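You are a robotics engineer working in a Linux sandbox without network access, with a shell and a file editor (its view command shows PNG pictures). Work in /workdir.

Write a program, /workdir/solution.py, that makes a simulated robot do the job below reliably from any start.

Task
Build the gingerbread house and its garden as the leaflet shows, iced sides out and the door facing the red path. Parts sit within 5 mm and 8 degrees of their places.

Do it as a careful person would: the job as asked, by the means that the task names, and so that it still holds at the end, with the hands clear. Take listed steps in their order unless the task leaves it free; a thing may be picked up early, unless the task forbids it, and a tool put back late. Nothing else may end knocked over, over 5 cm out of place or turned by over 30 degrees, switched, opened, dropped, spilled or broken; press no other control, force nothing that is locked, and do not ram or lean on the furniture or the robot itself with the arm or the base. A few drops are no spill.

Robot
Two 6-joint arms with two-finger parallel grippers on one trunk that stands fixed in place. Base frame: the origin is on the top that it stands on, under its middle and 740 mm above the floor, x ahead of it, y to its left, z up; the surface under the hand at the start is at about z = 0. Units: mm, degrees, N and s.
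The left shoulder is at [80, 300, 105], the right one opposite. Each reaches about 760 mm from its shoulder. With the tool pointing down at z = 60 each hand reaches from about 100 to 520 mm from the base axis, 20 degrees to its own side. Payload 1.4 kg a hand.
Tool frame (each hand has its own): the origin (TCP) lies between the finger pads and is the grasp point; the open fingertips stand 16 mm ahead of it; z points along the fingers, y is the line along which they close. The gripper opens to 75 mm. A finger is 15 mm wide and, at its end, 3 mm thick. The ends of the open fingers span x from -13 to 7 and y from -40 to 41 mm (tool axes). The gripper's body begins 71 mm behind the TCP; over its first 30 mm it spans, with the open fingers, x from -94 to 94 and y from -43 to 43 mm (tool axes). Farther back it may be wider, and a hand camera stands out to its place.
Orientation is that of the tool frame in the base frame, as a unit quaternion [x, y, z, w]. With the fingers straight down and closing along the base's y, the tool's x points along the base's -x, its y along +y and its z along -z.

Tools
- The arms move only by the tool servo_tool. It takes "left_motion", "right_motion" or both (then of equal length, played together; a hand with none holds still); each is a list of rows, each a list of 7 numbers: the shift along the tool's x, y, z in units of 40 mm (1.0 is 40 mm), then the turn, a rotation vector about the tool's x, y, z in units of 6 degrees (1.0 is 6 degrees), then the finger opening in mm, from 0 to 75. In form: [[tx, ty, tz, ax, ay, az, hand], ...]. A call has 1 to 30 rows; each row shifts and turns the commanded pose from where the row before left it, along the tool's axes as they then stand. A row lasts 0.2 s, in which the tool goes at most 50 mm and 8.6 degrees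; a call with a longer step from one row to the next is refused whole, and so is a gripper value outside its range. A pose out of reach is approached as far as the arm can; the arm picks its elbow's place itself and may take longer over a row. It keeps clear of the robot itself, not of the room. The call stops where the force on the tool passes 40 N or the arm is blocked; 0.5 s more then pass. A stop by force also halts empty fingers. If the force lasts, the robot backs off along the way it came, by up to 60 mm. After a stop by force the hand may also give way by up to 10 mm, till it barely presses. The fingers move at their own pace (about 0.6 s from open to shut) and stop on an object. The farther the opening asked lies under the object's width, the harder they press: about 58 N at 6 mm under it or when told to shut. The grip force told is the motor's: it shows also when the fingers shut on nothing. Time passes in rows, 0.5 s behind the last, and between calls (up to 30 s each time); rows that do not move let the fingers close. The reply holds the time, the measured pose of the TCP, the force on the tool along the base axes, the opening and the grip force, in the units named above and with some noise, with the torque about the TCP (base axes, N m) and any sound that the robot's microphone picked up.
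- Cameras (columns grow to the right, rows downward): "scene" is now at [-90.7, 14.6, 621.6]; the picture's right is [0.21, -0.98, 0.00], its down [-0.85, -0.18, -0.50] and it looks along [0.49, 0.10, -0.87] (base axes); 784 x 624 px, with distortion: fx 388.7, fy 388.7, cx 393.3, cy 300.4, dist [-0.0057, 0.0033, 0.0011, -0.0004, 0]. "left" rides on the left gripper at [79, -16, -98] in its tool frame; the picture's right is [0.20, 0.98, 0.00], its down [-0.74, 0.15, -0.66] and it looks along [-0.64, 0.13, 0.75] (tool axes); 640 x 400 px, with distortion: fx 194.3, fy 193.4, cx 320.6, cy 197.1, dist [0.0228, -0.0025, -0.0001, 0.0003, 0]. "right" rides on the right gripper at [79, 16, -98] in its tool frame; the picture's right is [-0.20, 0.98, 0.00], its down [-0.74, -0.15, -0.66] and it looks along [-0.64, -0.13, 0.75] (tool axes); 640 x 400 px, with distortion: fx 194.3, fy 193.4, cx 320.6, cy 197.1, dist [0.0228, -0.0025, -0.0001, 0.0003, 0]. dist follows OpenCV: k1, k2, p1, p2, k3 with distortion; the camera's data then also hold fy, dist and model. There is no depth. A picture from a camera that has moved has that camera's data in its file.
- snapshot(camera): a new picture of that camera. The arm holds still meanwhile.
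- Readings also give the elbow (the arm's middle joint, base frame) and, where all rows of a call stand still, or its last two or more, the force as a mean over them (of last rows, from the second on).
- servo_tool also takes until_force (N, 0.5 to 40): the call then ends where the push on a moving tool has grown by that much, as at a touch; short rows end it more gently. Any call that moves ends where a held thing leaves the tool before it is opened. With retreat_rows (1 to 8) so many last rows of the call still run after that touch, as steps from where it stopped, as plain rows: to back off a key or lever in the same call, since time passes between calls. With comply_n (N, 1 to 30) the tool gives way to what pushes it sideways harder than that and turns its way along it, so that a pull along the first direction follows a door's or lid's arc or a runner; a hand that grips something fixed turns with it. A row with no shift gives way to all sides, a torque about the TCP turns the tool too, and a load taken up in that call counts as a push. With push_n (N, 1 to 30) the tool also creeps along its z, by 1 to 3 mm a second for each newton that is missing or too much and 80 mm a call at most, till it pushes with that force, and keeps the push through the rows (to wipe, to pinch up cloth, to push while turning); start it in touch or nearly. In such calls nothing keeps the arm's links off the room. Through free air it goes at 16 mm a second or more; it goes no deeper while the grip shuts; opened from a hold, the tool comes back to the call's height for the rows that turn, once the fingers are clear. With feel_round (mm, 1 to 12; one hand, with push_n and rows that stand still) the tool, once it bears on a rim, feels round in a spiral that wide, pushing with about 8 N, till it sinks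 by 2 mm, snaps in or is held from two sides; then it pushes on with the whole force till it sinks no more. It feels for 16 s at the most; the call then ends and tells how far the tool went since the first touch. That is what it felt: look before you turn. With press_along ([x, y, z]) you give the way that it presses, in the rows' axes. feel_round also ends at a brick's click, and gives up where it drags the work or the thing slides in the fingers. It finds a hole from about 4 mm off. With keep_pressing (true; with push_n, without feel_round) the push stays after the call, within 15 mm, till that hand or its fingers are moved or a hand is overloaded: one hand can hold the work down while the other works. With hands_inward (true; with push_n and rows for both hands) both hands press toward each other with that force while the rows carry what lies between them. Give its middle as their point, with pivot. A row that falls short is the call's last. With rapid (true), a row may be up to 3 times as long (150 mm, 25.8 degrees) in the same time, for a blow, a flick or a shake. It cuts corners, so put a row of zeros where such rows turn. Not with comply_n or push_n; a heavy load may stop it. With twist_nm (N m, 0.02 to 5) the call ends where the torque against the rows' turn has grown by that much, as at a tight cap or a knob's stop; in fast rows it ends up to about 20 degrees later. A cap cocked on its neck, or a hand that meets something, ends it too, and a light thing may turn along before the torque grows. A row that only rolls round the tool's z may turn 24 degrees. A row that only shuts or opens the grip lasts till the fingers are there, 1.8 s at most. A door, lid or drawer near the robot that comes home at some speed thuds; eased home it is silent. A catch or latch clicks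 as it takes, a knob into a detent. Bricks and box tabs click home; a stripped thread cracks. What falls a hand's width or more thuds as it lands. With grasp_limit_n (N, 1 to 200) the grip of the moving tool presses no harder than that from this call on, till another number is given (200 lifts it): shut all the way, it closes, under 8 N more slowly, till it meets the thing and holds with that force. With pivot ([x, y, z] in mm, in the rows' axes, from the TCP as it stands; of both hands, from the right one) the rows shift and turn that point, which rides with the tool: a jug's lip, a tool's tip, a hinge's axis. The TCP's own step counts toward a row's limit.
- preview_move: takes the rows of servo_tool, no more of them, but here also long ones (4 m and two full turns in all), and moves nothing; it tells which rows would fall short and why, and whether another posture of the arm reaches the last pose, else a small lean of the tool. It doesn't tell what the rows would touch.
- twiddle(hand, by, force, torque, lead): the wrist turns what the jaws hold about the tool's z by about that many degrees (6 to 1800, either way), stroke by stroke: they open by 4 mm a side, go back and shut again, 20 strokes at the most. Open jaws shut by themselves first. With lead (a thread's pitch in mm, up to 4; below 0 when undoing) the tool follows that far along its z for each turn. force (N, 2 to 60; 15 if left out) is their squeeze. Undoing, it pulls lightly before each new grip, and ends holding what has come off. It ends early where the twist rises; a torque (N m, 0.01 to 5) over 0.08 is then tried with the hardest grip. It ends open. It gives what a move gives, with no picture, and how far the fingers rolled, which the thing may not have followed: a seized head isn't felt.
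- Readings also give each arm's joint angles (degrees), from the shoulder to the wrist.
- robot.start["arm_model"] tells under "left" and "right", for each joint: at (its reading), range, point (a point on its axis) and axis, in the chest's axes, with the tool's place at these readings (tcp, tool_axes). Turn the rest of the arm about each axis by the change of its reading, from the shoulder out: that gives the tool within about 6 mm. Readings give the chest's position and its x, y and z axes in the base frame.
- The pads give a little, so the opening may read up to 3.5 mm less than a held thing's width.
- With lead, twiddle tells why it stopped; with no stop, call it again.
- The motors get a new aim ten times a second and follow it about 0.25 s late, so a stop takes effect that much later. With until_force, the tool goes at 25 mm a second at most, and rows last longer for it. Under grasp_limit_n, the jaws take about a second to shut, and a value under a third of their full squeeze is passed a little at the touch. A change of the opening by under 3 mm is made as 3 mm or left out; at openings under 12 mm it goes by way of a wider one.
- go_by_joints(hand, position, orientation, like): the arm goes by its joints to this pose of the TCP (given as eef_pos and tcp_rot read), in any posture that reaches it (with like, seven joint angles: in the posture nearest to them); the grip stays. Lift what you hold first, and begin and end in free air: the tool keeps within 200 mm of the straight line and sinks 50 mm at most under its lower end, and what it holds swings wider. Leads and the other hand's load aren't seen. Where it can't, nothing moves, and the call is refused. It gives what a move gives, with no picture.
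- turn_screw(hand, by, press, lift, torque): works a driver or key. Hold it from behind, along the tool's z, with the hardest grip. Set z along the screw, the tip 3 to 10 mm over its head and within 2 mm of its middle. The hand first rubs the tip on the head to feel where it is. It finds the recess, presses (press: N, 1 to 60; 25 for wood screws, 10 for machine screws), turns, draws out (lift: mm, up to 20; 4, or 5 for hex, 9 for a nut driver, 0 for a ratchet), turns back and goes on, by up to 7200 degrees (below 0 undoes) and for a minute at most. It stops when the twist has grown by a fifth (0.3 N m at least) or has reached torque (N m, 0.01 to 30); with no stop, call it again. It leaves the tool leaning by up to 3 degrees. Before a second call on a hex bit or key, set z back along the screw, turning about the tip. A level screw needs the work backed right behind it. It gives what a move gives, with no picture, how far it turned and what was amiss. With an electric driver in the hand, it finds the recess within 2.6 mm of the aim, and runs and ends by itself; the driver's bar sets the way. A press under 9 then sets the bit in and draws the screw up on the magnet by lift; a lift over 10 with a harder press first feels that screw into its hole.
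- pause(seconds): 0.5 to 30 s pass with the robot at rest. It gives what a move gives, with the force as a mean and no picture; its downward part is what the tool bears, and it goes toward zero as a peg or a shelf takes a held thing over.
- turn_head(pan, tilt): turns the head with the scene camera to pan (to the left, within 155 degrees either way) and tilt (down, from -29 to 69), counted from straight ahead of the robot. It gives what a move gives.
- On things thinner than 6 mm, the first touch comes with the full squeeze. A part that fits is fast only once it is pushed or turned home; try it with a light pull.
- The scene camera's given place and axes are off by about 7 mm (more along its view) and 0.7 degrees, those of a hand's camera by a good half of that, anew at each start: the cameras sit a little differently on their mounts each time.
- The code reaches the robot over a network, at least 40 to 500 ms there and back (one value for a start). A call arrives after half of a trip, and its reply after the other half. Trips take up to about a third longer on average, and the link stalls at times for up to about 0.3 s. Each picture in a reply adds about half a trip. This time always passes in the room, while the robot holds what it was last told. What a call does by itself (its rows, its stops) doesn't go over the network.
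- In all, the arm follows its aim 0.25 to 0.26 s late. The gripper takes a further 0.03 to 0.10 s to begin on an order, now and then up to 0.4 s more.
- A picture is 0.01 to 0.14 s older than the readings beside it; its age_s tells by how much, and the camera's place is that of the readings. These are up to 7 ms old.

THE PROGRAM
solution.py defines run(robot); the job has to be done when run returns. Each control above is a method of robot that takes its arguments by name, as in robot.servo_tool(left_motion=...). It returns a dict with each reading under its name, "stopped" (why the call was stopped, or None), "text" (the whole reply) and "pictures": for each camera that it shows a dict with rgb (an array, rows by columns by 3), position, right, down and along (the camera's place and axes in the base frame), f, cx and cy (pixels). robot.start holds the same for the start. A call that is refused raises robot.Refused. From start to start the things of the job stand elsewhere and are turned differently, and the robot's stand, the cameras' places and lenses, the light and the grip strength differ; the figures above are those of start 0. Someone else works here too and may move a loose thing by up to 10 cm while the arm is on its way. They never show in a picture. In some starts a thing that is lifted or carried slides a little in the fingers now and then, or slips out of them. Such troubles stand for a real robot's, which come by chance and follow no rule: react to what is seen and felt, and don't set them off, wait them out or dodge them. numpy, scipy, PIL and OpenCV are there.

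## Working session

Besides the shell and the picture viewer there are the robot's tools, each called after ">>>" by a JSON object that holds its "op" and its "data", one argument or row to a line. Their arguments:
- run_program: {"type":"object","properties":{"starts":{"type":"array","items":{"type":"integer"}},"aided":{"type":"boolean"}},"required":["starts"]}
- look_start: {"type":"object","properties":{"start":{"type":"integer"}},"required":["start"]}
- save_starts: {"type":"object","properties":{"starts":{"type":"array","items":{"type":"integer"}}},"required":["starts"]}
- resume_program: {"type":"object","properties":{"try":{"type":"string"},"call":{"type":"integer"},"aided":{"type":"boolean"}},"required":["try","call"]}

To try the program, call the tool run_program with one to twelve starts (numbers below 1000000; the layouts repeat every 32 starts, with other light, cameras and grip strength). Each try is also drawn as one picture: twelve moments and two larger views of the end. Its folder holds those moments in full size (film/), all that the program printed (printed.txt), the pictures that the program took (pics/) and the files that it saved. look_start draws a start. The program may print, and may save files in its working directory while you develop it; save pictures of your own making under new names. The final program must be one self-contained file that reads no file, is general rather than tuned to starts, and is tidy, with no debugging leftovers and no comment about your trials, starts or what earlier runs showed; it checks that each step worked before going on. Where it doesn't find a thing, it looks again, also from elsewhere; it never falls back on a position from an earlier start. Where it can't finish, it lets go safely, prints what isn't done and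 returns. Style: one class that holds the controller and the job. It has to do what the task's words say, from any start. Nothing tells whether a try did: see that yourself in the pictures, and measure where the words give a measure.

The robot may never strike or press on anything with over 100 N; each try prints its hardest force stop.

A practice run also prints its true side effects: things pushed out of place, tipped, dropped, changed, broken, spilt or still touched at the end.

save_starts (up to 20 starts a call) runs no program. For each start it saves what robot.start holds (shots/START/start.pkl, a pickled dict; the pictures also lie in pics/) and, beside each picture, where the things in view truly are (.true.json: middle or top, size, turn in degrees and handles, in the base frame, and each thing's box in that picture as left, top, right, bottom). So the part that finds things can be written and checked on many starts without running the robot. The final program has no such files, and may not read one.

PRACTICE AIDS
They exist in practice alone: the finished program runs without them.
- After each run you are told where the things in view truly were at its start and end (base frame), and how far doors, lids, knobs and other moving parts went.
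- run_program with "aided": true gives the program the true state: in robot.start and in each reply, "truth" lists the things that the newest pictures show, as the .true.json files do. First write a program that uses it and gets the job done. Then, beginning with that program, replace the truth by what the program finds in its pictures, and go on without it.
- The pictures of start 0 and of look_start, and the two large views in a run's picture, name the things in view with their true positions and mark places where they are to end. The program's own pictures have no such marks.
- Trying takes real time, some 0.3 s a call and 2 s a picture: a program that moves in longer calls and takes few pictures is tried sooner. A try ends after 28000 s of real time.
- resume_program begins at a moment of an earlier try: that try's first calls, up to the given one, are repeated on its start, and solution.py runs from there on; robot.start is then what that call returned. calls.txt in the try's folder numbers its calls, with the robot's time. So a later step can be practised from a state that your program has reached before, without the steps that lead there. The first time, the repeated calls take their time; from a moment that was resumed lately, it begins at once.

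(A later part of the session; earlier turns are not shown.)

```bash
cd /workdir; cat src/2_shapes.py | sed -n 1,300p; diff src_ctx9_backup/4_parts.py src/4_parts.py
```

```text
# ---------------------------------------------------------------- shapes

# An edge sample shows: only in silhouette; also as a fold; always as a step of colour; as a white line;
# or only in silhouette, on a round face.
OUTLINE, FOLD, MARK, LINE, ROUND = range(5)
EDGE = np.dtype([("point", float, 3), ("along", float, 3), ("face", float, 3), ("flank", float, 3),
                 ("out", float, 3), ("kind", int), ("colour", int), ("step", float)])
# Weights on log red, green and blue whose sum is higher inside a thing of that colour than around it.
CONTRASTS = {"white": (0, 0, 0.6), "black": (-0.25, -0.25, -0.25), "wood": (0.3, 0.3, 0.3), "ginger": (2, -2, 0),
             "green": (-1, 1, 0), "red": (1, -1, 0), "orange": (1.6, -0.9, -0.5), "yellow": (-0.6, 1.5, -0.8),
             "purple": (0, -0.8, 0.8), "pink": (0, -1, 1.2), "grey": (-0.7, 0, 0.7)}
CONTRAST_WEIGHTS = np.array(list(CONTRASTS.values()))
UPRIGHT = spin("x", 90)
CELL, RIM = 0.5, 16.0


def edge_samples(point, along, face, flank, kind, colour, step, out=None):
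    edges = np.zeros(len(point), EDGE)
    edges["point"], edges["along"], edges["face"], edges["flank"] = point, along, face, flank
    edges["out"] = unit(edges["face"] + edges["flank"]) if out is None else out
    edges["kind"], edges["colour"], edges["step"] = kind, list(CONTRASTS).index(colour), step
    return edges


def moved_edges(pose, edges):
    edges = edges.copy()
    edges["point"] = apply(pose, edges["point"])
    for name in ("along", "face", "flank", "out"):
        edges[name] = edges[name] @ pose[:3, :3].T
    return edges


def trace(line, step, closed=True):
    """Points along a flat polyline, with their directions and right-hand normals."""
    line = np.c_[np.asarray(line, float), np.zeros(len(line))]
    points, directions = [], []
    for a, b in zip(line, np.roll(line, -1, 0) if closed else line[1:]):
        count = max(1, round(length(b - a) / step))
        points.append(a + np.outer((np.arange(count) + 0.5) / count, b - a))
        directions.append(np.tile(unit(b - a), (count, 1)))
    return np.vstack(points), np.vstack(directions), np.cross(np.vstack(directions), UP)


def box(x, y, width, height, radius=0):
    signs = np.array([(1, 1), (-1, 1), (-1, -1), (1, -1)])
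    centres = [x, y] + signs * [width / 2 - radius, height / 2 - radius]
    if not radius:
        return centres
    return np.vstack([arc(*centre, radius, 90 * k, 90 * k + 90, 5) for k, centre in enumerate(centres)])


def arc(x, y, radius, start=0, end=345, count=24):
    angles = np.radians(np.linspace(start, end, count))
    return np.c_[x + radius * np.cos(angles), y + radius * np.sin(angles)]


def mirrored(half):
    """The whole outline from its right half, given from the bottom up."""
    half = np.asarray(half, float)
    return np.vstack([half, (half * [-1, 1])[::-1][half[::-1, 0] > 0]])


def distance_field(outline, holes=()):
    corner = outline.min(0) - RIM
    size = np.ceil((outline.max(0) + RIM - corner) / CELL).astype(int)
    mask = np.zeros(size[::-1], np.uint8)
    for value, line in [(1, outline)] + [(0, hole) for hole in holes]:
        cv2.fillPoly(mask, [np.round((line - corner) / CELL * 16).astype(np.int32)], value, shift=4)
    inside, outside = (cv2.distanceTransform(m, cv2.DIST_L2, 5) for m in (mask, 1 - mask))
    return corner, (outside - np.maximum(inside - 1, 0)) * CELL


def prism(outline, low, high, colour, holes=(), bevel=0.0, step=2.0):
    """An outline drawn out along z. With a bevel, the holes' upper rims are chamfered and dark inside."""
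    outline, edges = np.asarray(outline, float), []
    for line in [outline] + ([] if bevel else [hole[::-1] for hole in holes]):
        points, along, out = trace(line, step)
        edges += [edge_samples(points + UP * z, along, UP * sign, out, FOLD, colour, step)
                  for z, sign in ((high, 1), (low, -1))]
        corners = np.c_[line, np.zeros(len(line))]
        after = np.cross(unit(np.roll(corners, -1, 0) - corners), UP)
        before = np.roll(after, 1, 0)
        sharp = np.cross(before, after)[:, 2] > 0.5
        count = max(2, round((high - low) / step))
        edges += [edge_samples(corners[sharp] + UP * z, UP, before[sharp], after[sharp], FOLD, colour, step)
                  for z in np.linspace(low + 1.2, high - 1.2, count)]
    for hole in holes if bevel else ():
        points, along, out = trace(hole[::-1], step)
        slope = unit(out + UP)
        edges += [edge_samples(points + UP * high - out * bevel, along, UP, slope, OUTLINE, colour, step),
                  edge_samples(points + UP * (high - bevel), along, slope, out, MARK, colour, step, out)]
    corner, field = distance_field(outline, holes)
    return [Record(frame=np.eye(4), corner=corner, field=field, span=(low, high))], np.concatenate(edges)


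def lathe(profile, colour):
    """A profile of (radius, z), given from the bottom up, turned about z."""
    profile = np.asarray(profile, float)
    points, along, out = trace(profile, 2.0, closed=False)
    normals = np.cross(unit(np.diff(np.c_[profile, np.zeros(len(profile))], axis=0)), UP)
    rims = np.c_[profile, np.zeros(len(profile))][1:-1]
    kinds = np.where(dot(normals[:-1], normals[1:]) < 0.8, FOLD, ROUND)
    side = edge_samples(points, along, out @ spin("y", 7.5)[:3, :3], out @ spin("y", -7.5)[:3, :3], ROUND, colour, 2.0)
    rings = edge_samples(rims, UP, normals[:-1], normals[1:], kinds, colour, rims[:, 0] * 15 * DEGREE)
    edges = [moved_edges(spin("z", angle) @ UPRIGHT, np.concatenate([side, rings])) for angle in range(0, 360, 15)]
    corner, field = distance_field(mirrored(profile))
    return [Record(frame=np.eye(4), corner=corner, field=field, span=None)], np.concatenate(edges)


def icing(lines, z):
    """White lines on the face at z, which looks away from z = 0."""
    traces = [trace(line, 2.5, closed=False) for line in lines]
    face = UP * np.sign(z)
    return [], np.concatenate([edge_samples(p + UP * z, t, face, face, LINE, "white", 2.5, n) for p, t, n in traces])


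def shape(*pieces, frame=np.eye(4)):
    """Joins pieces (solids, edges), all moved by frame."""
    solids = [Record(**{**vars(solid), "frame": solid.frame @ inverse(frame)}) for piece in pieces for solid in piece[0]]
    edges = moved_edges(frame, np.concatenate([piece[1] for piece in pieces]))
    body = edges["point"][edges["kind"] != LINE]
    hull = body[np.sort(np.unique(np.round(body / 6), axis=0, return_index=True)[1])]
    return Record(solids=solids, edges=edges, hull=hull, low=body.min(0), high=body.max(0))


def surface_distance(form, points):
    """Signed distance of points, given in the shape's frame, from its surface."""
    nearest = np.full(points.shape[:-1], np.inf)
    for solid in form.solids:
        local = apply(solid.frame, points)
        flat = local[..., :2] if solid.span else np.stack([length(local[..., :2]), local[..., 2]], -1)
        cells = (flat - solid.corner) / CELL
        inner = np.clip(cells, 0, np.array(solid.field.shape[::-1]) - 1)
        index = (inner + 0.5).astype(int)
        distance = solid.field[index[..., 1], index[..., 0]] + length(cells - inner) * CELL
        if solid.span:
            beyond = np.maximum(solid.span[0] - local[..., 2], local[..., 2] - solid.span[1])
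            distance = np.where((distance > 0) & (beyond > 0), np.hypot(distance, beyond), np.maximum(distance, beyond))
        nearest = np.minimum(nearest, distance)
    return nearest


def blocks_sight(form, eye, points, depth):
    """Which points the shape hides from the eye (all in its frame); the sight line has to run that deep in it."""
    rays = eye - points
    reach = length(rays)
    rays = rays / reach[:, None] + 1e-9
    ends = (np.stack([form.low - 1, form.high + 1])[:, None] - points) / rays
    enter, leave = np.maximum(ends.min(0).max(1), 1.8), np.minimum(ends.max(0).min(1), reach)
    crossing = np.flatnonzero(enter < leave)
    hidden = np.zeros(len(points), bool)
    if len(crossing):
        ranges = np.linspace(enter[crossing], leave[crossing], 14)
        hidden[crossing] = surface_distance(form, points[crossing] + ranges[..., None] * rays[crossing]).min(0) < -depth
    return hidden


def window(x, z, size):
    h = size / 2
    return [[(x + k, z - h), (x + k, z + h)] for k in (-h, 0, h)] + [[(x - h, z + k), (x + h, z + k)] for k in (-h, 0, h)]


def plate(half, colour, lines=(), both_sides=True):
    """A biscuit standing in the x-z plane with its shoulders at z = 0; its iced side looks along -y."""
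    iced = [icing(lines, z) for z in ((3.3, -3.3) if both_sides else (3.3,)) if len(lines)]
    return shape(prism(mirrored(half), -3, 3, colour), *iced, frame=UPRIGHT)


def jaw_shape(opening):
    """The edges of both fingers' front halves, in the tool frame."""
    z, rear, inner, outer = FINGER[:5].T
    front = np.full(5, FINGER_FRONT)
    corners = [np.c_[x, y + opening / 2, z] for x, y in ((rear, inner), (front, inner), (front, outer), (rear, outer))]
    edges = []
    for k in range(4):
        ring = [corner[k:k + 2] for corner in corners]
        normals = [unit(np.cross(b[0] - a[0], a[0] - a[1])) for a, b in zip(ring, ring[1:] + ring[:1])]
        for j in range(3):
            points = np.linspace(*ring[j], 11)[1:-1]
            edges.append(edge_samples(points, unit(points[1] - points[0]), normals[j - 1], normals[j], OUTLINE, "black", 2))
    tip = np.linspace(corners[1][0], corners[2][0], 5)[1:-1]
    edges = np.concatenate(edges + [edge_samples(tip, (0, 1, 0), UP, (1, 0, 0), FOLD, "black", 2)])
    return shape(([], edges), ([], moved_edges(np.diag([1.0, -1, 1, 1]), edges)))


TAB, PEG = 11.0, 11.0
BOARD_TOP, TRAY_TOP = 18.0, 16.0
RIDGE, PEG_FROM_RIDGE = 115.0, 47.0
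GABLE_X, WALL_X, WALL_Y, FRONT_X = (88.9, -30.0), 29.45, 51.7, -88.9
TREE_X, TREE_Y, FENCE_Y = -50.7, 106.5, 52.4
LOLLIPOP_HOLES = {"orange": (76.5, 108.0), "red": (21.7, 108.1)}
GUMDROP_HOLES = {"green": (84.0, -110.1), "purple": (44.1, -110.1), "yellow": (4.2, -110.1)}
BALL, LOLLIPOP_TIP, GUMDROP_HALF = 12.5, 55.5, 14.5


def board_shape():
    slots = [box(x, 0, 7.6, 72) for x in GABLE_X] + [box(FRONT_X, 0, 7.6, 22)]
    for s in (1, -1):
        slots += [box(WALL_X, s * WALL_Y, 62, 7.6), box(TREE_X, s * TREE_Y, 7.6, 26), box(FRONT_X, s * FENCE_Y, 7.6, 36)]
    slots += [arc(x, y, 3.6, 0, 330, 12) for x, y in LOLLIPOP_HOLES.values()]
    slots += [arc(x, y, 9.5) for x, y in GUMDROP_HOLES.values()]
    solids, edges = prism(box(0, 0, 211, 275, 15), -BOARD_TOP, 0, "white", slots, bevel=1.0, step=2.5)
    rim = np.maximum(np.abs(edges["point"][:, 0]) - 100, np.abs(edges["point"][:, 1]) - 130) > 0
    edges["kind"][rim], edges["step"][rim] = OUTLINE, 0.8
    stripes = [trace(box(x, 0, 9, 18), 3) for x in (-46, -60, -74)]
    path = np.concatenate([edge_samples(p, t, UP, UP, MARK, "red", 3, n) for p, t, n in stripes])
    return shape((solids, edges), ([], path))


def gable_shape(windows, door):
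    peg = [(8.3, 0), (8.3, 7), (6, PEG), (-6, PEG), (-8.3, 7), (-8.3, 0)]
    peg = [(0.7071 * (PEG_FROM_RIDGE + a + b), RIDGE - 0.7071 * (PEG_FROM_RIDGE + a - b)) for a, b in peg]
    half = [(35, -TAB), (35, 0), (55, 0), (55, RIDGE - 55), *peg, (0, RIDGE)]
    eaves = [(x - 9.3 * k, z + 9.3 * k) for k in range(5) for x, z in ((46.3, 59.0), (41.6, 59.8))] + [(0, 105)]
    lines = [line for spot in windows for line in window(*spot)] + [mirrored(eaves)]
    if door:
        lines.append([(15.5, 3), *arc(0, 28.3, 15.5, 0, 180, 7), (-15.5, 3)])
    return plate(half, "ginger", lines, both_sides=False)


def roof_shape():
    """Lies in the x-y plane with its long side along y, and its knob's foot at the origin."""
    y = np.linspace(-72, 72, 61)
    waves = [np.c_[s * (x + 2.9 * np.cos(y * 2 * np.pi / 19.3)), y] for x in (18.8, 36) for s in (1, -1)]
    return shape(prism(box(0, 0, 94, 158, 5), -6, 0, "ginger", [box(0, s * 59.5, 18, 9) for s in (1, -1)], step=3),
                 lathe([(0, -1), (11, -1), (11, 17.5), (10.2, 18.6), (0, 18.6)], "pink"), icing(waves, 0.3))


def lollipop_shape(colour):
    """Stands along z, with the middle of its ball at the origin."""
    return shape(lathe(arc(0, 0, BALL, -90, 90, 13).clip([0, -99]), colour),
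                 lathe([(0, -LOLLIPOP_TIP), (3.1, -LOLLIPOP_TIP), (3.1, -BALL), (0, -BALL)], "grey"))


def gumdrop_shape(colour):
    return shape(lathe([(0, -14.5), (8, -14.5), (9, -13.5), (9, 5.2), (8.5, 9.3), (7, 12.6), (4.7, 14.1), (0, 14.5)], colour))


def pair(line):
    return [line, np.multiply(line, (-1, 1))]


def boughs(*spots):
    return [[(x - 4.5, z + 1.3), (x, z - 1.3), (x + 4.5, z + 1.3)] for x, z in spots]


SHAPES = {
    "board": board_shape(),
    "tray": shape(prism(box(0, 0, 300, 256, 10), -TRAY_TOP, 0, "wood", step=8)),
    "wall": plate([(30, -TAB), (30, 0), (55.5, 0), (55.5, 59)], "ginger",
                  window(25.2, 28.9, 23) + window(-25.2, 28.9, 23) + [[(5.3 * k, 8.2 - 3.4 * (k % 2)) for k in range(-9, 10)]],
                  both_sides=False),
    "back gable": gable_shape([(0, 38.6, 32.8)], door=False),
    "front gable": gable_shape([(0, 71, 17.4), (34.3, 30.8, 17.4), (-34.3, 30.8, 17.4)], door=True),
    "lower tree": plate([(12, -TAB), (12, 0), (28, 0), (28, 5), (19, 21.6), (22.3, 21.6), (13.3, 42), (16.3, 42),
                         (11, 58.3), (5.7, 58.3), (4.1, 54.5), (4.1, 30)], "green",
                        boughs((12, 26.8), (-12, 26.8)) + pair([(22, 8.7), (12.3, 6.7), (6.5, 9.7)])),
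    "upper tree": plate([(4.1, 30.8), (4.1, 3), (6, 0), (28, 0), (28, 6), (18.6, 22.3), (22.3, 22.3), (13.3, 42.7),
                         (16.5, 42.7), (7.8, 62.3), (10.3, 62.3), (0, 82)], "green",
                        boughs((12, 27), (-12, 27), (0, 66))),
    "fence": plate([(17, -TAB), (17, 0), (24, 0), (24, 26), (18, 34.3), (12, 26.5), (6, 34.3), (0, 26.5)], "ginger",
                   [[(x, 4), (x, 28.5)] for x in (-18, -6, 6, 18)] + [[(-22, 14), (22, 14)]]),
    "man": plate([(10, -TAB), (10, 0), (15.5, 0), (16, 5), (9.3, 19), (9.3, 24), (17.5, 23.5), (20, 28), (17, 33.5),
                  *arc(0, 44.5, 9.2, -50, 90, 8).clip([0, 0])], "ginger",
                 pair([(16, 24.5), (16, 31)]) + pair([(0, 39.6), (2.2, 39.8), (4.4, 42)])),
    "roof": roof_shape(),
    "leaflet": shape(prism([(0, 0), (300, 0), (300, 275), (158, 275)], -226, 226, "white", step=30), frame=UPRIGHT),
    "basket": shape(prism(box(0, 0, 280, 360), 0, 85, "white", step=30)),
    "cloths": shape(prism(box(0, 0, 260, 300), 0, 55, "white", step=30)),
    "candy stick": shape(lathe([(0, -75), (4.5, -75), (6, -73), (6, 73), (4.5, 75), (0, 75)], "white")),
    **{colour + " lollipop": lollipop_shape(colour) for colour in LOLLIPOP_HOLES},
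    **{colour + " gumdrop": gumdrop_shape(colour) for colour in GUMDROP_HOLES},
}

# What each tray holds, in the tray's frame.
STOCK = {
    "rack": [(form, shift(85, y, 0)) for form, y in (("front gable", 96), ("back gable", 32), ("wall", -32), ("wall", -96))],
    "tray": [("lower tree", shift(112, 96, 0)), ("lower tree", shift(112, 32, 0)), ("upper tree", shift(112, -32, -12)),
             ("upper tree", shift(112, -96, -12)), ("fence", shift(36, 96, 0)), ("fence", shift(36, 32, 0)),
             ("man", shift(36, -32, 0)), ("purple gumdrop", shift(-40, 32, 14.5)), ("green gumdrop", shift(-40, -32, 14.5)),
             ("candy stick", shift(-110, 0, 10) @ UPRIGHT)],
}
# What stands around the work, in the frame of the garden's tray.
SURROUNDINGS = {"leaflet": shift(168, 295, -TRAY_TOP), "basket": shift(40, -440, -TRAY_TOP),
                "cloths": shift(-235, -430, -TRAY_TOP)}


def group(members):
    """One shape from several (shape, pose)."""
    moved = [shape((form.solids, form.edges), frame=pose) for form, pose in members]
    return shape(*((form.solids, form.edges) for form in moved))


6a7
> THIN, THIN_SHUT = 8.0, 3.0  # thin things would meet the full squeeze if the jaws were told to shut all the way
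11c12
< NUDGES_ROUND = [(0, 0), (0, 0), (0, 0), *arc(0, 0, 1.8, 0, 300, 6)[[0, 3, 1, 4, 2, 5]], (0, 0)]
---
> SPIRAL = arc(0, 0, 1, 0, 1050, 36) * np.r_[np.linspace(0.8, 4, 32), 3, 2, 1, 0][:, None]
15c16
< def grasps(spot, turns, depth, width, pinch, cost=0.0):
---
> def grasps(spot, turns, depth, width, pinch, cost=0.0, unfit=0.0, girth=0.0):
17,19c18,21
<     the pinch points (given from the spot) into the middle between them."""
<     return [Record(pose=shift(*spot) @ turn @ flip @ POINT_DOWN @ shift(1, 0, -depth), width=width, cost=cost,
<                    pinch=np.add(spot, pinch)) for turn in turns for flip in FLIPS]
---
>     the pinch points (given from the spot) into the middle between them. A grasp costs more for seating the part if
>     it is unfit for that. The open jaws have to pass the part's girth."""
>     return [Record(pose=shift(*spot) @ turn @ flip @ POINT_DOWN @ shift(1, 0, -depth), width=width, cost=cost, unfit=unfit,
>                    girth=max(girth, width), pinch=np.add(spot, pinch)) for turn in turns for flip in FLIPS]
51,54c53,58
<     holds = [grasp for slant in (0, 20, -20, 40, -40, 55, -55) for depth, cost in ((7.5, 0), (11, 2.5)) for grasp in
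<              grasps((0, 0, 0), spin("x", slant) @ tilts(0, 130), depth, 2 * BALL, [(0, 0, 0)], cost + abs(slant) / 20)]
<     for grasp in holds:  # The ball should not hide the stick.
<         grasp.cost += 3 * (-grasp.pose[2, :3] @ CAMERA_SIGHT > 0.9)
---
>     """The ball turns in the jaws, so it is seated by its stick, with the ball just in front of the fingers."""
>     holds = [grasp for slant in (0, 25, -25, 50, -50) for grasp in
>              grasps((0, 0, 0), spin("x", slant) @ tilts(0, 130, 13), 9, 2 * BALL, [(0, 0, 0)], 2 + abs(slant) / 20, np.inf)]
>     for tilt, depth in ((32, 16), (36, 15.5), (40, 15), (44, 14.5), (48, 14.5), (53, 14), (65, 13), (80, 12), (95, 11)):
>         spot = (0, 0, -21 / np.sin(tilt * DEGREE))
>         holds += grasps(spot, [spin("y", tilt)], depth, 6.2, [(0, 0, 0), (0, 0, 10)], abs(tilt - 44) / 20, girth=2 * BALL)[:1]
56c60
<                 feet=[(0, 0, HOLE_DEPTH - LOLLIPOP_TIP)], wobble=4.0, tight=True, nudges=NUDGES_ROUND)
---
>                 feet=[(0, 0, HOLE_DEPTH - LOLLIPOP_TIP)])
69,70c73,76
<     holds = [grasp for tilt, depth in ((0, 9), (15, 10), (-15, 10), (30, 11), (-30, 11))
<              for grasp in grasps((0, 0, 11), SPINS[:12] @ spin("y", tilt), depth, 22, [(0, 0, -6), (0, 0, 6)], abs(tilt) / 30)]
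---
>     """The grip narrows the whole panel, so its slots meet the pegs only if the jaws close across it."""
>     holds = [grasp for tilt, depth in ((0, 9), (15, 10), (-15, 10), (30, 11), (-30, 11)) for turn in range(-90, 90, 15)
>              for grasp in grasps((0, 0, 11), [spin("z", 90 + turn) @ spin("y", tilt)], depth, 22, [(0, 0, -6), (0, 0, 6)],
>                                  abs(tilt) / 30, {0: 0, 15: 2, 30: 25}.get(abs(turn), np.inf))]
```

```bash
cd /workdir; cat src/1_geometry.py; cat dev/lolchk2.py; cat dev/shp.py
```

```text
"""Builds the gingerbread house and its garden.

Every thing has a shape, and one Kalman filter holds the poses of all things together with the errors of the
arms and cameras. Pictures feed it by fitting the shapes' edges. Units: mm and degrees; twists are in radians.
"""
import contextlib
import functools
import itertools
from types import SimpleNamespace as Record

import cv2
import numpy as np
from scipy.sparse.csgraph import dijkstra
from scipy.spatial.distance import cdist
from scipy.spatial.transform import Rotation

UP = np.array([0.0, 0.0, 1.0])
DEGREE = np.pi / 180


# ---------------------------------------------------------------- poses (4 x 4 matrices, or stacks of them)

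def spin(axis, degrees):
    angle = np.radians(np.asarray(degrees, float))
    i, j = {"x": (1, 2), "y": (2, 0), "z": (0, 1)}[axis]
    pose = np.zeros(angle.shape + (4, 4)) + np.eye(4)
    pose[..., i, i] = pose[..., j, j] = np.cos(angle)
    pose[..., j, i], pose[..., i, j] = np.sin(angle), -np.sin(angle)
    return pose


def shift(x, y, z):
    offset = np.stack(np.broadcast_arrays(x, y, z), -1)
    pose = np.zeros(offset.shape[:-1] + (4, 4)) + np.eye(4)
    pose[..., :3, 3] = offset
    return pose


def inverse(pose):
    return np.linalg.inv(pose)


def apply(pose, points):
    return points @ np.swapaxes(pose[..., :3, :3], -1, -2) + pose[..., None, :3, 3]


def from_twist(twist):
    pose = shift(*twist[:3])
    pose[:3, :3] = Rotation.from_rotvec(twist[3:]).as_matrix()
    return pose


def to_twist(pose):
    return np.r_[pose[:3, 3], Rotation.from_matrix(pose[:3, :3]).as_rotvec()]


def adjoint(pose):
    matrix = np.kron(np.eye(2), pose[:3, :3])
    matrix[:3, 3:] = np.cross(pose[:3, 3], pose[:3, :3].T).T
    return matrix


def length(vectors):
    return np.linalg.norm(vectors, axis=-1)


def unit(vectors):
    return vectors / (length(vectors)[..., None] + 1e-12)


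def dot(a, b):
    return (a * b).sum(-1)


def spread(mm, degrees):
    """The covariance of a twist with these standard deviations."""
    return np.diag(np.r_[np.broadcast_to(mm, 3), np.broadcast_to(degrees, 3) * DEGREE] ** 2)


def turned(covariance, pose):
    """A twist's covariance in the axes of a frame that has this pose."""
    mapping = adjoint(inverse(pose))
    return mapping @ covariance @ mapping.T


def mismatch(a, b):
    """Distance and angle between two poses."""
    twist = to_twist(inverse(a) @ b)
    return length(twist[:3]), length(twist[3:]) / DEGREE


def aligned(vector):
    """The least rotation that takes z to the vector."""
    axis = np.cross(UP, vector)
    angle = np.arctan2(length(axis), vector[2])
    return from_twist(np.r_[0, 0, 0, unit(axis + [1e-9, 0, 0]) * angle])


# ---------------------------------------------------------------- the arms

SIDES = {"left": 1, "right": -1}
UPPER_ARM, FOREARM, ELBOW_BEND, WRIST, TOOL_OFFSET, TOOL_LENGTH = 264.0, 252.3, 13.77, 74.0, 44.06, 166.3
JOINT_LOW = np.array([-148.0, -88, 2, -88, -88, -118])
JOINT_HIGH = np.array([148.0, 118, 175, 88, 88, 118])
JOINT_REACH = np.array([7.5, 8, 6.5, 4.5, 3.5, 2.2])  # about how far a degree moves the hand
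JOINT_AXES = (2, 1, 1, 1, 0, 2)
CAMERA_MOUNTS = {"left": from_twist(np.r_[78.0, -16.7, -98.1, np.radians([-34.35, -27.97, 74.73])]),
                 "right": from_twist(np.r_[78.0, 16.7, -98.1, np.radians([-29.47, -36.26, 96.87])])}
POINT_DOWN = spin("y", 180)


def link_frames(side, joints):
    """The frames of the six links and of the tool."""
    pan, shoulder, elbow, pitch, yaw, roll = np.moveaxis(joints, -1, 0)
    steps = (shift(60, 300 * side, 105) @ spin("z", pan), shift(20, 0, 0) @ spin("y", shoulder),
             shift(0, 0, UPPER_ARM) @ spin("y", elbow - ELBOW_BEND),
             shift(0, 0, FOREARM) @ spin("y", pitch + ELBOW_BEND),
             shift(0, 0, WRIST) @ spin("x", yaw), spin("z", roll), shift(TOOL_OFFSET, 0, TOOL_LENGTH))
    return list(itertools.accumulate(steps, np.matmul))


def tool_pose(side, joints):
    return link_frames(side, joints)[-1]


def solve_joints(side, pose):
    """Joint angles for tool poses; out of reach the elbow comes out straighter than it can be."""
    wrist = pose[..., :3, :] @ [-TOOL_OFFSET, 0, -TOOL_LENGTH, 1] - [60, 300 * side, 105]
    pan = np.degrees(np.arctan2(wrist[..., 1], wrist[..., 0]))
    hand = spin("z", -pan) @ pose
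    lean = np.degrees(np.arctan2(hand[..., 0, 2], hand[..., 2, 2])) % 360
    yaw = -np.degrees(np.arcsin(np.clip(hand[..., 1, 2], -1, 1)))
    roll = np.degrees(np.arctan2(hand[..., 1, 0], hand[..., 1, 1]))
    out = length(wrist[..., :2]) - 20 - WRIST * np.sin(lean * DEGREE)
    up = wrist[..., 2] - WRIST * np.cos(lean * DEGREE)
    cosine = (out ** 2 + up ** 2 - UPPER_ARM ** 2 - FOREARM ** 2) / (2 * UPPER_ARM * FOREARM)
    bend = np.arccos(np.clip(cosine, -1, 1))
    shoulder = np.degrees(np.arctan2(out, up) - np.arctan2(FOREARM * np.sin(bend), UPPER_ARM + FOREARM * np.cos(bend)))
    elbow = np.degrees(bend) + ELBOW_BEND
    return np.stack([pan, shoulder, elbow, lean - shoulder - elbow, yaw, roll], -1)


def joint_room(joints):
    """Degrees to the nearest joint limit, counting a nearly straight elbow as one."""
    room = np.minimum(joints - JOINT_LOW, JOINT_HIGH - joints).min(-1)
    return np.minimum(room, joints[..., 2] - ELBOW_BEND - 12)


def joint_twists(side, joints):
    """The twist of the tool in the base frame for one degree of each joint (6 x 6)."""
    frames = link_frames(side, joints)
    axes = np.array([frame[:3, k] for frame, k in zip(frames, JOINT_AXES)]) * DEGREE
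    return np.c_[np.cross([frame[:3, 3] for frame in frames[:6]], axes), axes].T


def gravity_torques(side, joints):
    frames = link_frames(side, joints)
    masses = ((1, 1.5, (0, 0, 132)), (2, 1.0, (0, 0, 126)), (3, 0.45, (0, 0, 37)), (4, 0.4, (0, 0, 0)),
              (5, 0.7, (9, 0, 71)))
    torques = np.zeros(6)
    for link, mass, centre in masses:
        for j in range(link + 1):
            lever = (frames[link] @ np.r_[centre, 1])[:3] - frames[j][:3, 3]
            torques[j] -= 0.00981 * mass * np.cross(lever, UP) @ frames[j][:3, JOINT_AXES[j]]
    return torques


def read_joints(hand, reply):
    """Joint angles from a reply, refined by the more finely given tool position."""
    side, given = SIDES[hand], reply[hand + "_joint angles"]
    joints = np.array([-side * given[0], given[1], given[3], given[4], -side * (given[5] - 90), -side * given[6]])
    position = tool_pose(side, joints)[:3, 3]
    slope = (adjoint(shift(*-position)) @ joint_twists(side, joints))[:3]
    return joints + slope.T @ np.linalg.solve(slope @ slope.T + 4 * np.eye(3), reply[hand + "_eef_pos"] - position)


# Cross-sections of a finger: z, rear x, inner and outer distance from the pad's plane. Its front lies at x = 6.8.
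FINGER = np.array([[16, -4.6, 0, 2.5], [4, -15.9, 0, 4.85], [-10.5, -29.9, 1, 7.4], [-30, -47.3, 2.3, 15.4],
                   [-48, -81, 5.6, 23.3], [-66, -94, 5.6, 24.8]])
FINGER_FRONT = 6.8


def finger_balls():
    """Balls (x, y from the pad's plane, z, radius) that fill one finger."""
    balls = []
    for z in (14.7, 11, 6.5, 1, -5.5, -13, -22, -33, -46, -58):
        rear, outer = (np.interp(-z, -FINGER[:, 0], FINGER[:, k]) for k in (1, 3))
        radius = outer / 2
        count = int((FINGER_FRONT - rear - 2 * radius) / max(1.2 * radius, 4.5)) + 2
        balls += [(x, radius, z, radius) for x in np.linspace(rear + radius, FINGER_FRONT - radius, count)]
    return np.array(balls)


def body_balls(side):
    """Balls (x, y, z, radius) that fill the gripper's housing, its motor and its camera."""
    balls = [(x, y, -78, 7) for x in np.linspace(-87, 4, 9) for y in np.linspace(-36, 36, 7)]
    balls += [(x, y, -65, 7) for x in np.linspace(-87, 4, 9) for y in (-29, 29)]
    balls += [(3, y, -65, 7) for y in np.linspace(-20, 20, 5)]
    balls += [(x, y, -94, 12) for x in (-80, -4) for y in (-24, -8, 8, 24)]
    balls += [(-TOOL_OFFSET, 0, z, 34) for z in (-105, -125, -145, -166)]
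    balls += [(x, -16 * side, -114, 14) for x in (5, 25, 45, 65)]
    balls += [(86, -16 * side + y, -107, 19) for y in (-6, 6)]
    return np.array(balls, float)


FINGER_BALLS = finger_balls()
BODY_BALLS = {side: body_balls(side) for side in (1, -1)}
LINK_BALLS = ((1, np.array([[0.0, 0, z, 42] for z in np.linspace(40, 230, 6)] + [[0, 0, UPPER_ARM, 55]])),
              (2, np.array([[x, 0.0, z, 42] for x, z in zip(np.linspace(-45, -5, 6), np.linspace(40, 215, 6))])),
              (3, np.array([[0.0, 0, z, 44] for z in (0, 37, 74)])))
# The room that the robot keeps for a hand when it guards against meeting itself.
HAND_BOUNDS = np.array([[x, s * y, z, radius] for s in (1, -1) for x, y, z, radius in
                        ((-5, 28, 5, 26), (0, 42, -50, 30), (-72, 40, -64, 36), (-44, 0, -125, 42), (82, 10, -112, 26))], float)
POLE_BALLS = np.array([[-0.25 * z, 0, z, 34] for z in range(0, 330, 40)] + [[0, 0, z, 52] for z in (-8, 140, 180)])
BASE_BALLS = np.array([[x, 300 * side + y, -6.0, 12] for side in (1, -1) for x in (35, 55, 75, 88)
                       for y in range(-90, 91, 15)] + [[60, 300 * side, z, 54] for side in (1, -1) for z in (35, 90)])


def hand_balls(side, opening):
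    finger = FINGER_BALLS + [0, opening / 2, 0, 0]
    return np.vstack([finger, finger * [1, -1, 1, 1], BODY_BALLS[side]])


def carried(pose, balls):
    centres = apply(pose, balls[:, :3])
    return np.concatenate([centres, np.broadcast_to(balls[:, 3:], centres.shape[:-1] + (1,))], -1)


def link_balls(side, joints):
    frames = link_frames(side, joints)
    return np.concatenate([carried(frames[link], balls) for link, balls in LINK_BALLS], -2)


def fold_gap(side, joints, balls):
    """The least gap between the arm's two long links and these balls, which ride on the tool."""
    frames, gaps = link_frames(side, joints), []
    for link, reach, radius, near in ((1, UPPER_ARM, 40, balls), (2, FOREARM, 56, balls[balls[:, 2] > -120])):
        centres = apply(inverse(frames[link]) @ frames[-1], near[:, :3])
        gaps.append((length(centres - np.clip(centres, 0, reach) * UP) - radius - near[:, 3]).min(-1))
    return np.minimum(*gaps)


from sh import *
import re
def tr(C,n,name): return [t for t in C[n][3].get('truth') or [] if t['name']==name]
def check(k):
    d=logdir(k); C=calls(d); L=open(d+'/log.txt').read().split('\n'); out=[]
    for l in L:
        if ' height ' not in l or 'of 11' not in l: continue
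        n=int(l.split()[0])
        if C[n][1]=='snapshot': continue
        m=max(i for i in range(n) if os.path.exists('%s/s%04d.gz'%(d,i)))
        b=restore('%s/s%04d.gz'%(d,m)); A=[a for a in b.arms.values() if a.held and 'lolli' in a.held.name]
        if not A: continue
        a=A[0]; p=a.held; q=max(i for i in range(1,n) if C[i][1]=='servo_tool'); b.read(C[q][3]); T=tr(C,q,p.name); B=tr(C,q,'snow board')
        if not T or not B: out.append('%d ? %s'%(n,l.split()[2])); continue
        Bp=shift(*B[0]['centre'])@shift(0,0,9)@spin('z',B[0]['yaw']+90); hole=np.r_[LOLLIPOP_HOLES[p.name.split()[0]],0]
        true=apply(inverse(Bp),np.array(T[0]['centre']))[0]-hole+[.9,0,0]; E=inverse(b.where(b.board))@b.where(p)
        est=apply(E,np.array([0,0,-21.5]))[0]-hole; tip=apply(E,np.array([0,0,-55.5]))[0]-hole; v=-p.pose[:3,2]
        out.append('%d %s%s true %s t%d est %s tip %s a%d s%.1f tool %s -> %s'%(n,a.name[0],p.name[0],true,T[0]['tilt'],est,tip,np.degrees(np.arctan2(v[0],v[2])),np.degrees(v[1]),b.where(a)[:3,2].round(1),l.split('height')[1].split('of')[0]))
    print('\n'.join(re.sub(' +',' ',o) for o in out))
if __name__=='__main__':
    for k in sys.argv[1:]: print(k); check(k)
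# shp.py log:call ... : crops about the held part (or name=...), raw above, overlay below
from sh import *
opt={a.split('=')[0]:eval(a.split('=')[1]) for a in sys.argv[1:] if '=' in a}; top=[];bot=[]
for a in [a for a in sys.argv[1:] if '=' not in a]:
    if ':' in a: d=logdir(a.split(':')[0])
    n=int(a.split(':')[-1])
    while not os.path.exists('%s/s%04d.gz'%(d,n)): n-=1
    b,v,pic=viewat(d,n); p=[q for q in b.things if q.name==opt['name']][opt.get('k',0)] if 'name' in opt else [a.held for a in b.arms.values() if a.held][0]
    if opt.get('fit',1):
        for t in (b.board,p): b.observe(v,t)
    c=project(v,apply(inverse(b.where(v.camera)),b.middle(p)))[0]; r=opt.get('r',50); x0=int(np.clip(c[0]-r,0,640-2*r)); y0=int(np.clip(c[1]-r,0,400-2*r)); s=opt.get('w',320)/2/r
    for L,pts in((top,0),(bot,1)):
        im=np.ascontiguousarray(overlay(b,v,pic,b.known(),s,(x0,y0,x0+2*r,y0+2*r),pts)); cv2.putText(im,'%d %s'%(n,v.camera.name[0]),(4,16),0,.55,(255,255,0),2); L.append(im)
grid(top+bot*opt.get('bot',1),opt.get('cols',len(top)))
```

```bash
cd /workdir/dev; python lolchk2.py 9508 9486 9527 9448 9472 9492 2>&1 | cut -c1-150 | head -90
```

```text
9508
374 lo true [ 1.4 4. 39. ] t9 est [ 2.8 -0.3 39.3] tip [ 2.8 -0.4 5.3] a48 s2.5 tool [ 0.1 -0.7 -0.7] -> [15.2] 
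480 rr true [-0.8 -1.1 39. ] t1 est [ 0. -0.4 38.5] tip [ 0. -0.5 4.5] a48 s0.1 tool [ 0.4 0.6 -0.7] -> [17.3] 
9486
315 lo true [ 1.9 -8.6 39. ] t25 est [ 1.8 0.4 38.8] tip [1.8 0.3 4.8] a55 s39.8 tool [ 0.8 -0.4 -0.4] -> [15.4] 
383 ? [16.2]
439 ? [14.9]
476 ? [16.3]
617 lr true [-7.1 -1.5 41. ] t24 est [ 2.3 -0.4 39.1] tip [ 2.3 -0.4 5.1] a2 s11.1 tool [ 0. -0.2 -1. ] -> [16.] 
637 lr true [-4. -0.6 40. ] t17 est [ 2.1 -0. 39. ] tip [2.1 0.1 5. ] a25 s5.4 tool [ 0.4 -0.2 -0.9] -> [15.8] 
657 lr true [-9. 0.6 42. ] t28 est [ 1.3 0.2 38.4] tip [1.2 0.3 4.4] a26 s4.0 tool [ 0.4 -0.2 -0.9] -> [16.2] 
754 lr true [ 3. 1.1 38. ] t4 est [ 1.2 1.1 38.3] tip [1.1 1.1 4.3] a61 s-0.5 tool [ 0.8 -0.3 -0.5] -> [15.8] 
9527
376 ro true [ 1.4 3. 41. ] t1 est [ 2.2 1.2 41.3] tip [2.3 1.5 7.3] a48 s1.0 tool [ 0.7 0.2 -0.7] -> [15.] 
9448
309 lo true [-1.3 -0.3 38. ] t1 est [-0.1 -1.1 38.9] tip [-0.2 -1.1 4.9] a58 s-0.3 tool [ 0.7 -0.5 -0.5] -> [15.6] 
358 rr true [ 0.6 -3.3 37. ] t10 est [-0.4 -0.4 37.5] tip [-0.6 -0.3 3.5] a-41 s-34.0 tool [ 0.6 -0.5 -0.6] -> [15.8] 
419 rr true [-2.5 -2.4 39. ] t11 est [-1.9 1.3 38.5] tip [-1.8 1.6 4.5] a-38 s-34.7 tool [ 0.6 -0.5 -0.6] -> [16.3] 
502 rr true [-4.8 7.5 41. ] t23 est [ 1.4 1.4 38.9] tip [1.4 1.5 4.9] a-21 s-12.7 tool [ 0.3 -0.3 -0.9] -> [14.7] 
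560 rr true [ 1.2 6.7 39. ] t8 est [ 0.2 4.3 39.1] tip [0.3 4.6 5.1] a-51 s8.0 tool [ 0.7 -0.3 -0.6] -> [15.2] 
577 rr true [ 0.3 2.7 40. ] t9 est [-0.7 -0.2 39. ] tip [-0.6 -0.2 5. ] a-52 s9.1 tool [ 0.7 -0.4 -0.6] -> [16.9] 
594 rr true [-1.9 8.6 41. ] t17 est [-0.1 2.2 39.4] tip [-0. 2.3 5.4] a-40 s13.6 tool [ 0.6 -0.3 -0.7] -> [16.4] 
664 rr true [-0.8 5.7 44. ] t19 est [-1.4 0.2 41.5] tip [-1.3 0.4 7.5] a-49 s18.1 tool [ 0.7 -0.3 -0.6] -> [17.1] 
681 rr true [ 1.1 9.7 41. ] t20 est [-0.8 4.1 38.9] tip [-0.7 4.3 4.9] a-50 s19.4 tool [ 0.7 -0.3 -0.6] -> [16.3] 
703 rr true [ 3.3 4.8 41. ] t12 est [ 1.6 1.6 38.6] tip [1.6 1.6 4.6] a-60 s12.5 tool [ 0.8 -0.4 -0.5] -> [16.2] 
720 rr true [ 3.4 1.8 38. ] t8 est [ 2.1 1.9 38.1] tip [2.8 4.4 4.2] a-63 s3.3 tool [ 0.8 -0.4 -0.5] -> [15.8] 
775 rr true [-1.5 -0.4 37. ] t3 est [-0.1 1.9 37.5] tip [-0.2 2. 3.5] a55 s2.8 tool [ 0.8 -0. -0.6] -> [15.7] 
792 rr true [-1.5 -0.4 38. ] t1 est [ 0.1 0.2 38.5] tip [0. 0.1 4.5] a56 s-0.0 tool [ 0.8 0. -0.6] -> [16.7] 
9472
348 ? [16.]
365 ? [15.6]
402 ro true [-1.6 0. 38. ] t1 est [-0.3 -0.5 37.5] tip [-0.4 -0.7 3.5] a19 s-1.1 tool [ 0.3 0.2 -0.9] -> [14.6] 
485 rr true [-1.8 -0.1 37. ] t6 est [ 0.4 0.9 37.3] tip [0.3 0.8 3.3] a14 s-5.2 tool [ 0.1 0.3 -1. ] -> [16.1] 
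502 rr true [-0.8 -1.1 40. ] t6 est [ 1.3 0.1 40.4] tip [1.3 0.1 6.4] a14 s-5.3 tool [ 0.1 0.3 -1. ] -> [15.8] 
519 rr true [-2.8 -0.1 39. ] t7 est [ 0.5 0.7 39.8] tip [0.5 0.8 5.8] a14 s-6.5 tool [ 0.1 0.3 -1. ] -> [16.5] 
605 lr true [-3.8 5.9 43. ] t9 est [ 0.5 -1.8 40.8] tip [ 0.7 -2.1 6.8] a28 s5.1 tool [ 0.1 -0.5 -0.9] -> [16.2] 
622 lr true [-2.8 4.9 38. ] t15 est [ 0.4 -0.6 37.5] tip [ 0.2 -0.4 3.5] a27 s5.3 tool [ 0.1 -0.5 -0.9] -> [15.] 
639 lr true [-3.8 6.9 39. ] t15 est [-0.5 0. 37.7] tip [-0.5 0.1 3.7] a27 s5.4 tool [ 0.1 -0.5 -0.9] -> [17.] 
674 lr true [-2.8 1.9 39. ] t7 est [-0.8 -0.3 39.7] tip [-0.8 -0.2 5.7] a40 s4.5 tool [ 0.2 -0.6 -0.7] -> [15.4] 
691 lr true [-0.8 3.9 38. ] t8 est [ 0.8 1.9 39.2] tip [0.7 2. 5.2] a41 s4.6 tool [ 0.2 -0.6 -0.7] -> [15.8] 
708 lr true [-3.8 1.9 38. ] t15 est [ 0.1 -2.3 39. ] tip [ 0.1 -2.3 5. ] a39 s6.5 tool [ 0.2 -0.6 -0.8] -> [17.3] 
725 lr true [-2.8 6.9 39. ] t19 est [ 1.3 1.3 38.8] tip [1.4 1.3 4.8] a38 s5.8 tool [ 0.3 -0.6 -0.8] -> [15.5] 
744 lr true [-3.8 2.9 37. ] t18 est [ 0.5 -1.9 35.9] tip [-1.9 0.7 2.1] a46 s4.1 tool [ 0.3 -0.6 -0.7] -> [14.5] 
761 lr true [-3.8 3.9 38. ] t16 est [ 1.1 -0.1 38.1] tip [ 1.1 -0. 4.1] a46 s5.3 tool [ 0.4 -0.6 -0.7] -> [15.7] 
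825 lr true [-1.8 1.9 40. ] t14 est [ 1.6 -5.5 40.2] tip [ 2.6 -9.9 6.5] a28 s4.3 tool [ 0.1 -0.6 -0.8] -> [13.2] 
842 lr true [ 2.2 -0.1 36. ] t7 est [ 2.1 -0.1 38.1] tip [ 2.2 -0.2 4.1] a67 s1.6 tool [ 0.1 -0.9 -0.4] -> [14.1] 
872 lr true [ 1.2 -1.1 37. ] t2 est [ 2.7 -0.9 39.5] tip [ 2.7 -1.1 5.5] a64 s1.8 tool [ 0.1 -0.9 -0.4] -> [16.5] 
891 lr true [-1.8 0.9 37. ] t1 est [-0.5 -0.3 39.1] tip [-0.4 -0.3 5.1] a64 s1.9 tool [ 0.1 -0.9 -0.4] -> [15.9] 
984 lr true [ 3.2 -0.1 37. ] t6 est [-0.4 -0. 37.4] tip [-0.5 0.2 3.4] a65 s0.5 tool [ 0.9 -0.3 -0.4] -> [16.8] 
1001 lr true [ 6.2 -3.1 38. ] t9 est [ 1.7 -0.9 40. ] tip [ 1.8 -1. 6. ] a69 s4.0 tool [ 0.9 -0.3 -0.3] -> [14.8] 
1034 lr true [ 6.2 -1.1 40. ] t7 est [ 3.1 -1.1 40.1] tip [ 3.1 -1.1 6.1] a71 s-1.6 tool [ 0.9 -0.1 -0.3] -> [16.7] 
1082 lr true [-1.8 -1.1 38. ] t2 est [-0.8 -2.4 38.2] tip [-0.8 -2.3 4.2] a69 s0.5 tool [ 0.9 -0.1 -0.3] -> [15.5] 
1122 lr true [ 1.2 -1.1 37. ] t4 est [ 0.7 -0.9 38. ] tip [ 0.2 -0.5 4. ] a30 s4.5 tool [ 0.3 -0.4 -0.9] -> [15.3] 
1139 lr true [ 1.2 -2.1 39. ] t3 est [ 0.8 -1.3 39.7] tip [ 0.8 -1.2 5.7] a33 s3.9 tool [ 0.4 -0.4 -0.8] -> [16.1] 
9492
327 lo true [ 3.4 -3. 36. ] t7 est [ 0.3 -1.9 37.4] tip [-0.1 -2.4 3.4] a66 s-0.4 tool [ 0.7 -0.5 -0.4] -> [16.] 
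357 lo true [ 2.4 -1. 38. ] t6 est [-0.2 0.4 39.2] tip [-0.2 0.5 5.2] a73 s-0.6 tool [ 0.8 -0.5 -0.3] -> [16.6] 
374 lo true [ 5.4 0. 39. ] t3 est [ 3.5 -0. 40.4] tip [ 3.6 -0.1 6.4] a72 s0.1 tool [ 0.8 -0.6 -0.3] -> [14.3] 
393 lo true [-1.6 2. 37. ] t1 est [-0.7 0.8 39. ] tip [-0.7 0.9 5. ] a69 s0.7 tool [ 0.8 -0.5 -0.4] -> [16.2] 
420 lo true [-0.6 1. 38. ] t7 est [ 0.8 -0.1 39.2] tip [ 0.9 -0.1 5.2] a65 s0.5 tool [ 0.7 -0.5 -0.4] -> [16.7] 
495 lo true [ 1.4 -1. 36. ] t4 est [ 0.4 -0.2 36.3] tip [ 0.3 -0.3 2.3] a-51 s-22.1 tool [ 0.2 -0.8 -0.6] -> [15.6] 
549 ? [16.7]
686 ? [15.]
703 ? [15.2]
720 ? [15.6]
737 ? [17.4]
756 ? [17.2]
847 lr true [ 2.2 2.9 38. ] t5 est [ 1.6 1.6 38.7] tip [1.5 1.6 4.7] a63 s-1.2 tool [ 0.8 -0.3 -0.4] -> [14.9] 
886 lr true [ 4.2 1.9 38. ] t3 est [ 1.4 1.5 38. ] tip [1.3 1.4 4. ] a73 s-4.8 tool [ 0.9 -0.3 -0.3] -> [15.] 
903 lr true [ 2.2 1.9 37. ] t2 est [ 3.9 -0.6 38.6] tip [ 4. -0.7 4.6] a68 s-4.0 tool [ 0.9 -0.3 -0.4] -> [15.5] 
1036 lr true [ 6.2 -0.1 37. ] t6 est [ 2.2 0.6 38.5] tip [2.1 0.6 4.5] a64 s-0.7 tool [ 0.8 -0.5 -0.4] -> [16.8] 
1069 lr true [-1.8 -6.1 42. ] t20 est [-3.4 -4.4 41.9] tip [-11.2 -11.2 9.6] a67 s-0.1 tool [ 0.5 -0.8 -0.4] -> [15.5] 
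1086 lr true [ 7.2 -2.1 39. ] t6 est [ 3.8 0.9 39.5] tip [4.1 1.3 5.5] a71 s-3.6 tool [ 0.6 -0.8 -0.3] -> [17.] 
1106 lr true [ 4.2 -1.1 40. ] t5 est [ 0.8 1.3 40. ] tip [0.9 1.3 6. ] a70 s-2.9 tool [ 0.6 -0.8 -0.3] -> [14.4] 
1123 lr true [17.2 9.9 52. ] t12 est [15.4 10.5 53.4] tip [19.1 8.1 19.7] a70 s-2.1 tool [ 0.7 -0.7 -0.2] -> [12.6] 
1140 lr true [-0.8 -1.1 36. ] t4 est [-0.3 -1.1 37. ] tip [-0.7 -0.8 3.1] a68 s-2.3 tool [ 0.6 -0.7 -0.4] -> [14.8] 
1200 lr true [ 3.2 -0.1 38. ] t3 est [ 2. 0.5 39.6] tip [ 2.7 -0.2 5.6] a58 s0.0 tool [ 0.6 -0.6 -0.5] -> [15.5] 
1217 lr true [ 2.2 0.9 38. ] t1 est [ 2.1 0.7 40.1] tip [1.9 0.9 6.1] a59 s-0.2 tool [ 0.6 -0.7 -0.5] -> [16.] 
1380 lr true [-9.8 -6.1 43. ] t37 est [ 0.6 0.5 39.7] tip [0.7 0.4 5.7] a14 s52.9 tool [ 0.4 -0.8 -0.4] -> [16.8] 
1479 lr true [ 5.2 -0.1 38. ] t5 est [ 1.2 1.2 38.9] tip [1.5 1.9 5. ] a64 s-0.7 tool [ 0.8 -0.5 -0.4] -> [24.2] 
1496 lr true [ -5.8 -14.1 42. ] t45 est [-0.2 -1.3 38.1] tip [-0.4 -1.4 4.1] a50 s39.4 tool [ 0.6 -0.6 -0.5] -> [16.9] 
1555 lr true [ 2.2 0.9 38. ] t1 est [ 2.3 0.3 39.1] tip [2.4 0.3 5.1] a49 s38.0 tool [ 0.6 -0.6 -0.5] -> [16.2] 
1592 lr true [ 4.2 -1.1 39. ] t9 est [ 2.1 -0.1 39.6] tip [ 2.2 -0.1 5.6] a25 s3.8 tool [ 0.4 -0.1 -0.9] -> [16.6] 
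1609 lr true [ 3.2 -0.1 38. ] t9 est [ 0.9 0.3 38.6] tip [0.7 0.3 4.6] a28 s4.8 tool [ 0.5 -0.1 -0.9] -> [16.4] 
1626 lr true [ 2.2 -1.1 39. ] t7 est [ 1.6 0.1 38.7] tip [1.6 0.1 4.7] a26 s5.1 tool [ 0.4 -0.1 -0.9] -> [16.5] 
1643 lr true [ 2.2 -2.1 39. ] t7 est [ 3.8 -0.3 38.7] tip [ 3.8 -0.4 4.7] a23 s6.2 tool [ 0.4 -0.1 -0.9] -> [15.8] 
1678 lr true [ 1.2 0.9 39. ] t8 est [ 1.6 2.7 39.1] tip [1.5 2.8 5.1] a27 s7.4 tool [ 0.4 -0.1 -0.9] -> [16.] 
1695 lr true [ 3.2 -4.1 39. ] t9 est [ 0.8 -1.5 39.4] tip [ 0.8 -1.5 5.4] a35 s9.4 tool [ 0.6 -0.2 -0.8] -> [16.7] 
1712 lr true [ 4.2 0.9 38. ] t7 est [ 1.4 2. 38.8] tip [1.5 2.1 4.8] a42 s7.9 tool [ 0.7 -0.2 -0.7] -> [17.1] 
1731 lr true [-2.8 -1.1 40. ] t7 est [ 4. -2.2 38.4] tip [ 3.4 -2.4 4.4] a37 s3.1 tool [ 0.6 -0.1 -0.8] -> [15.5] 
```

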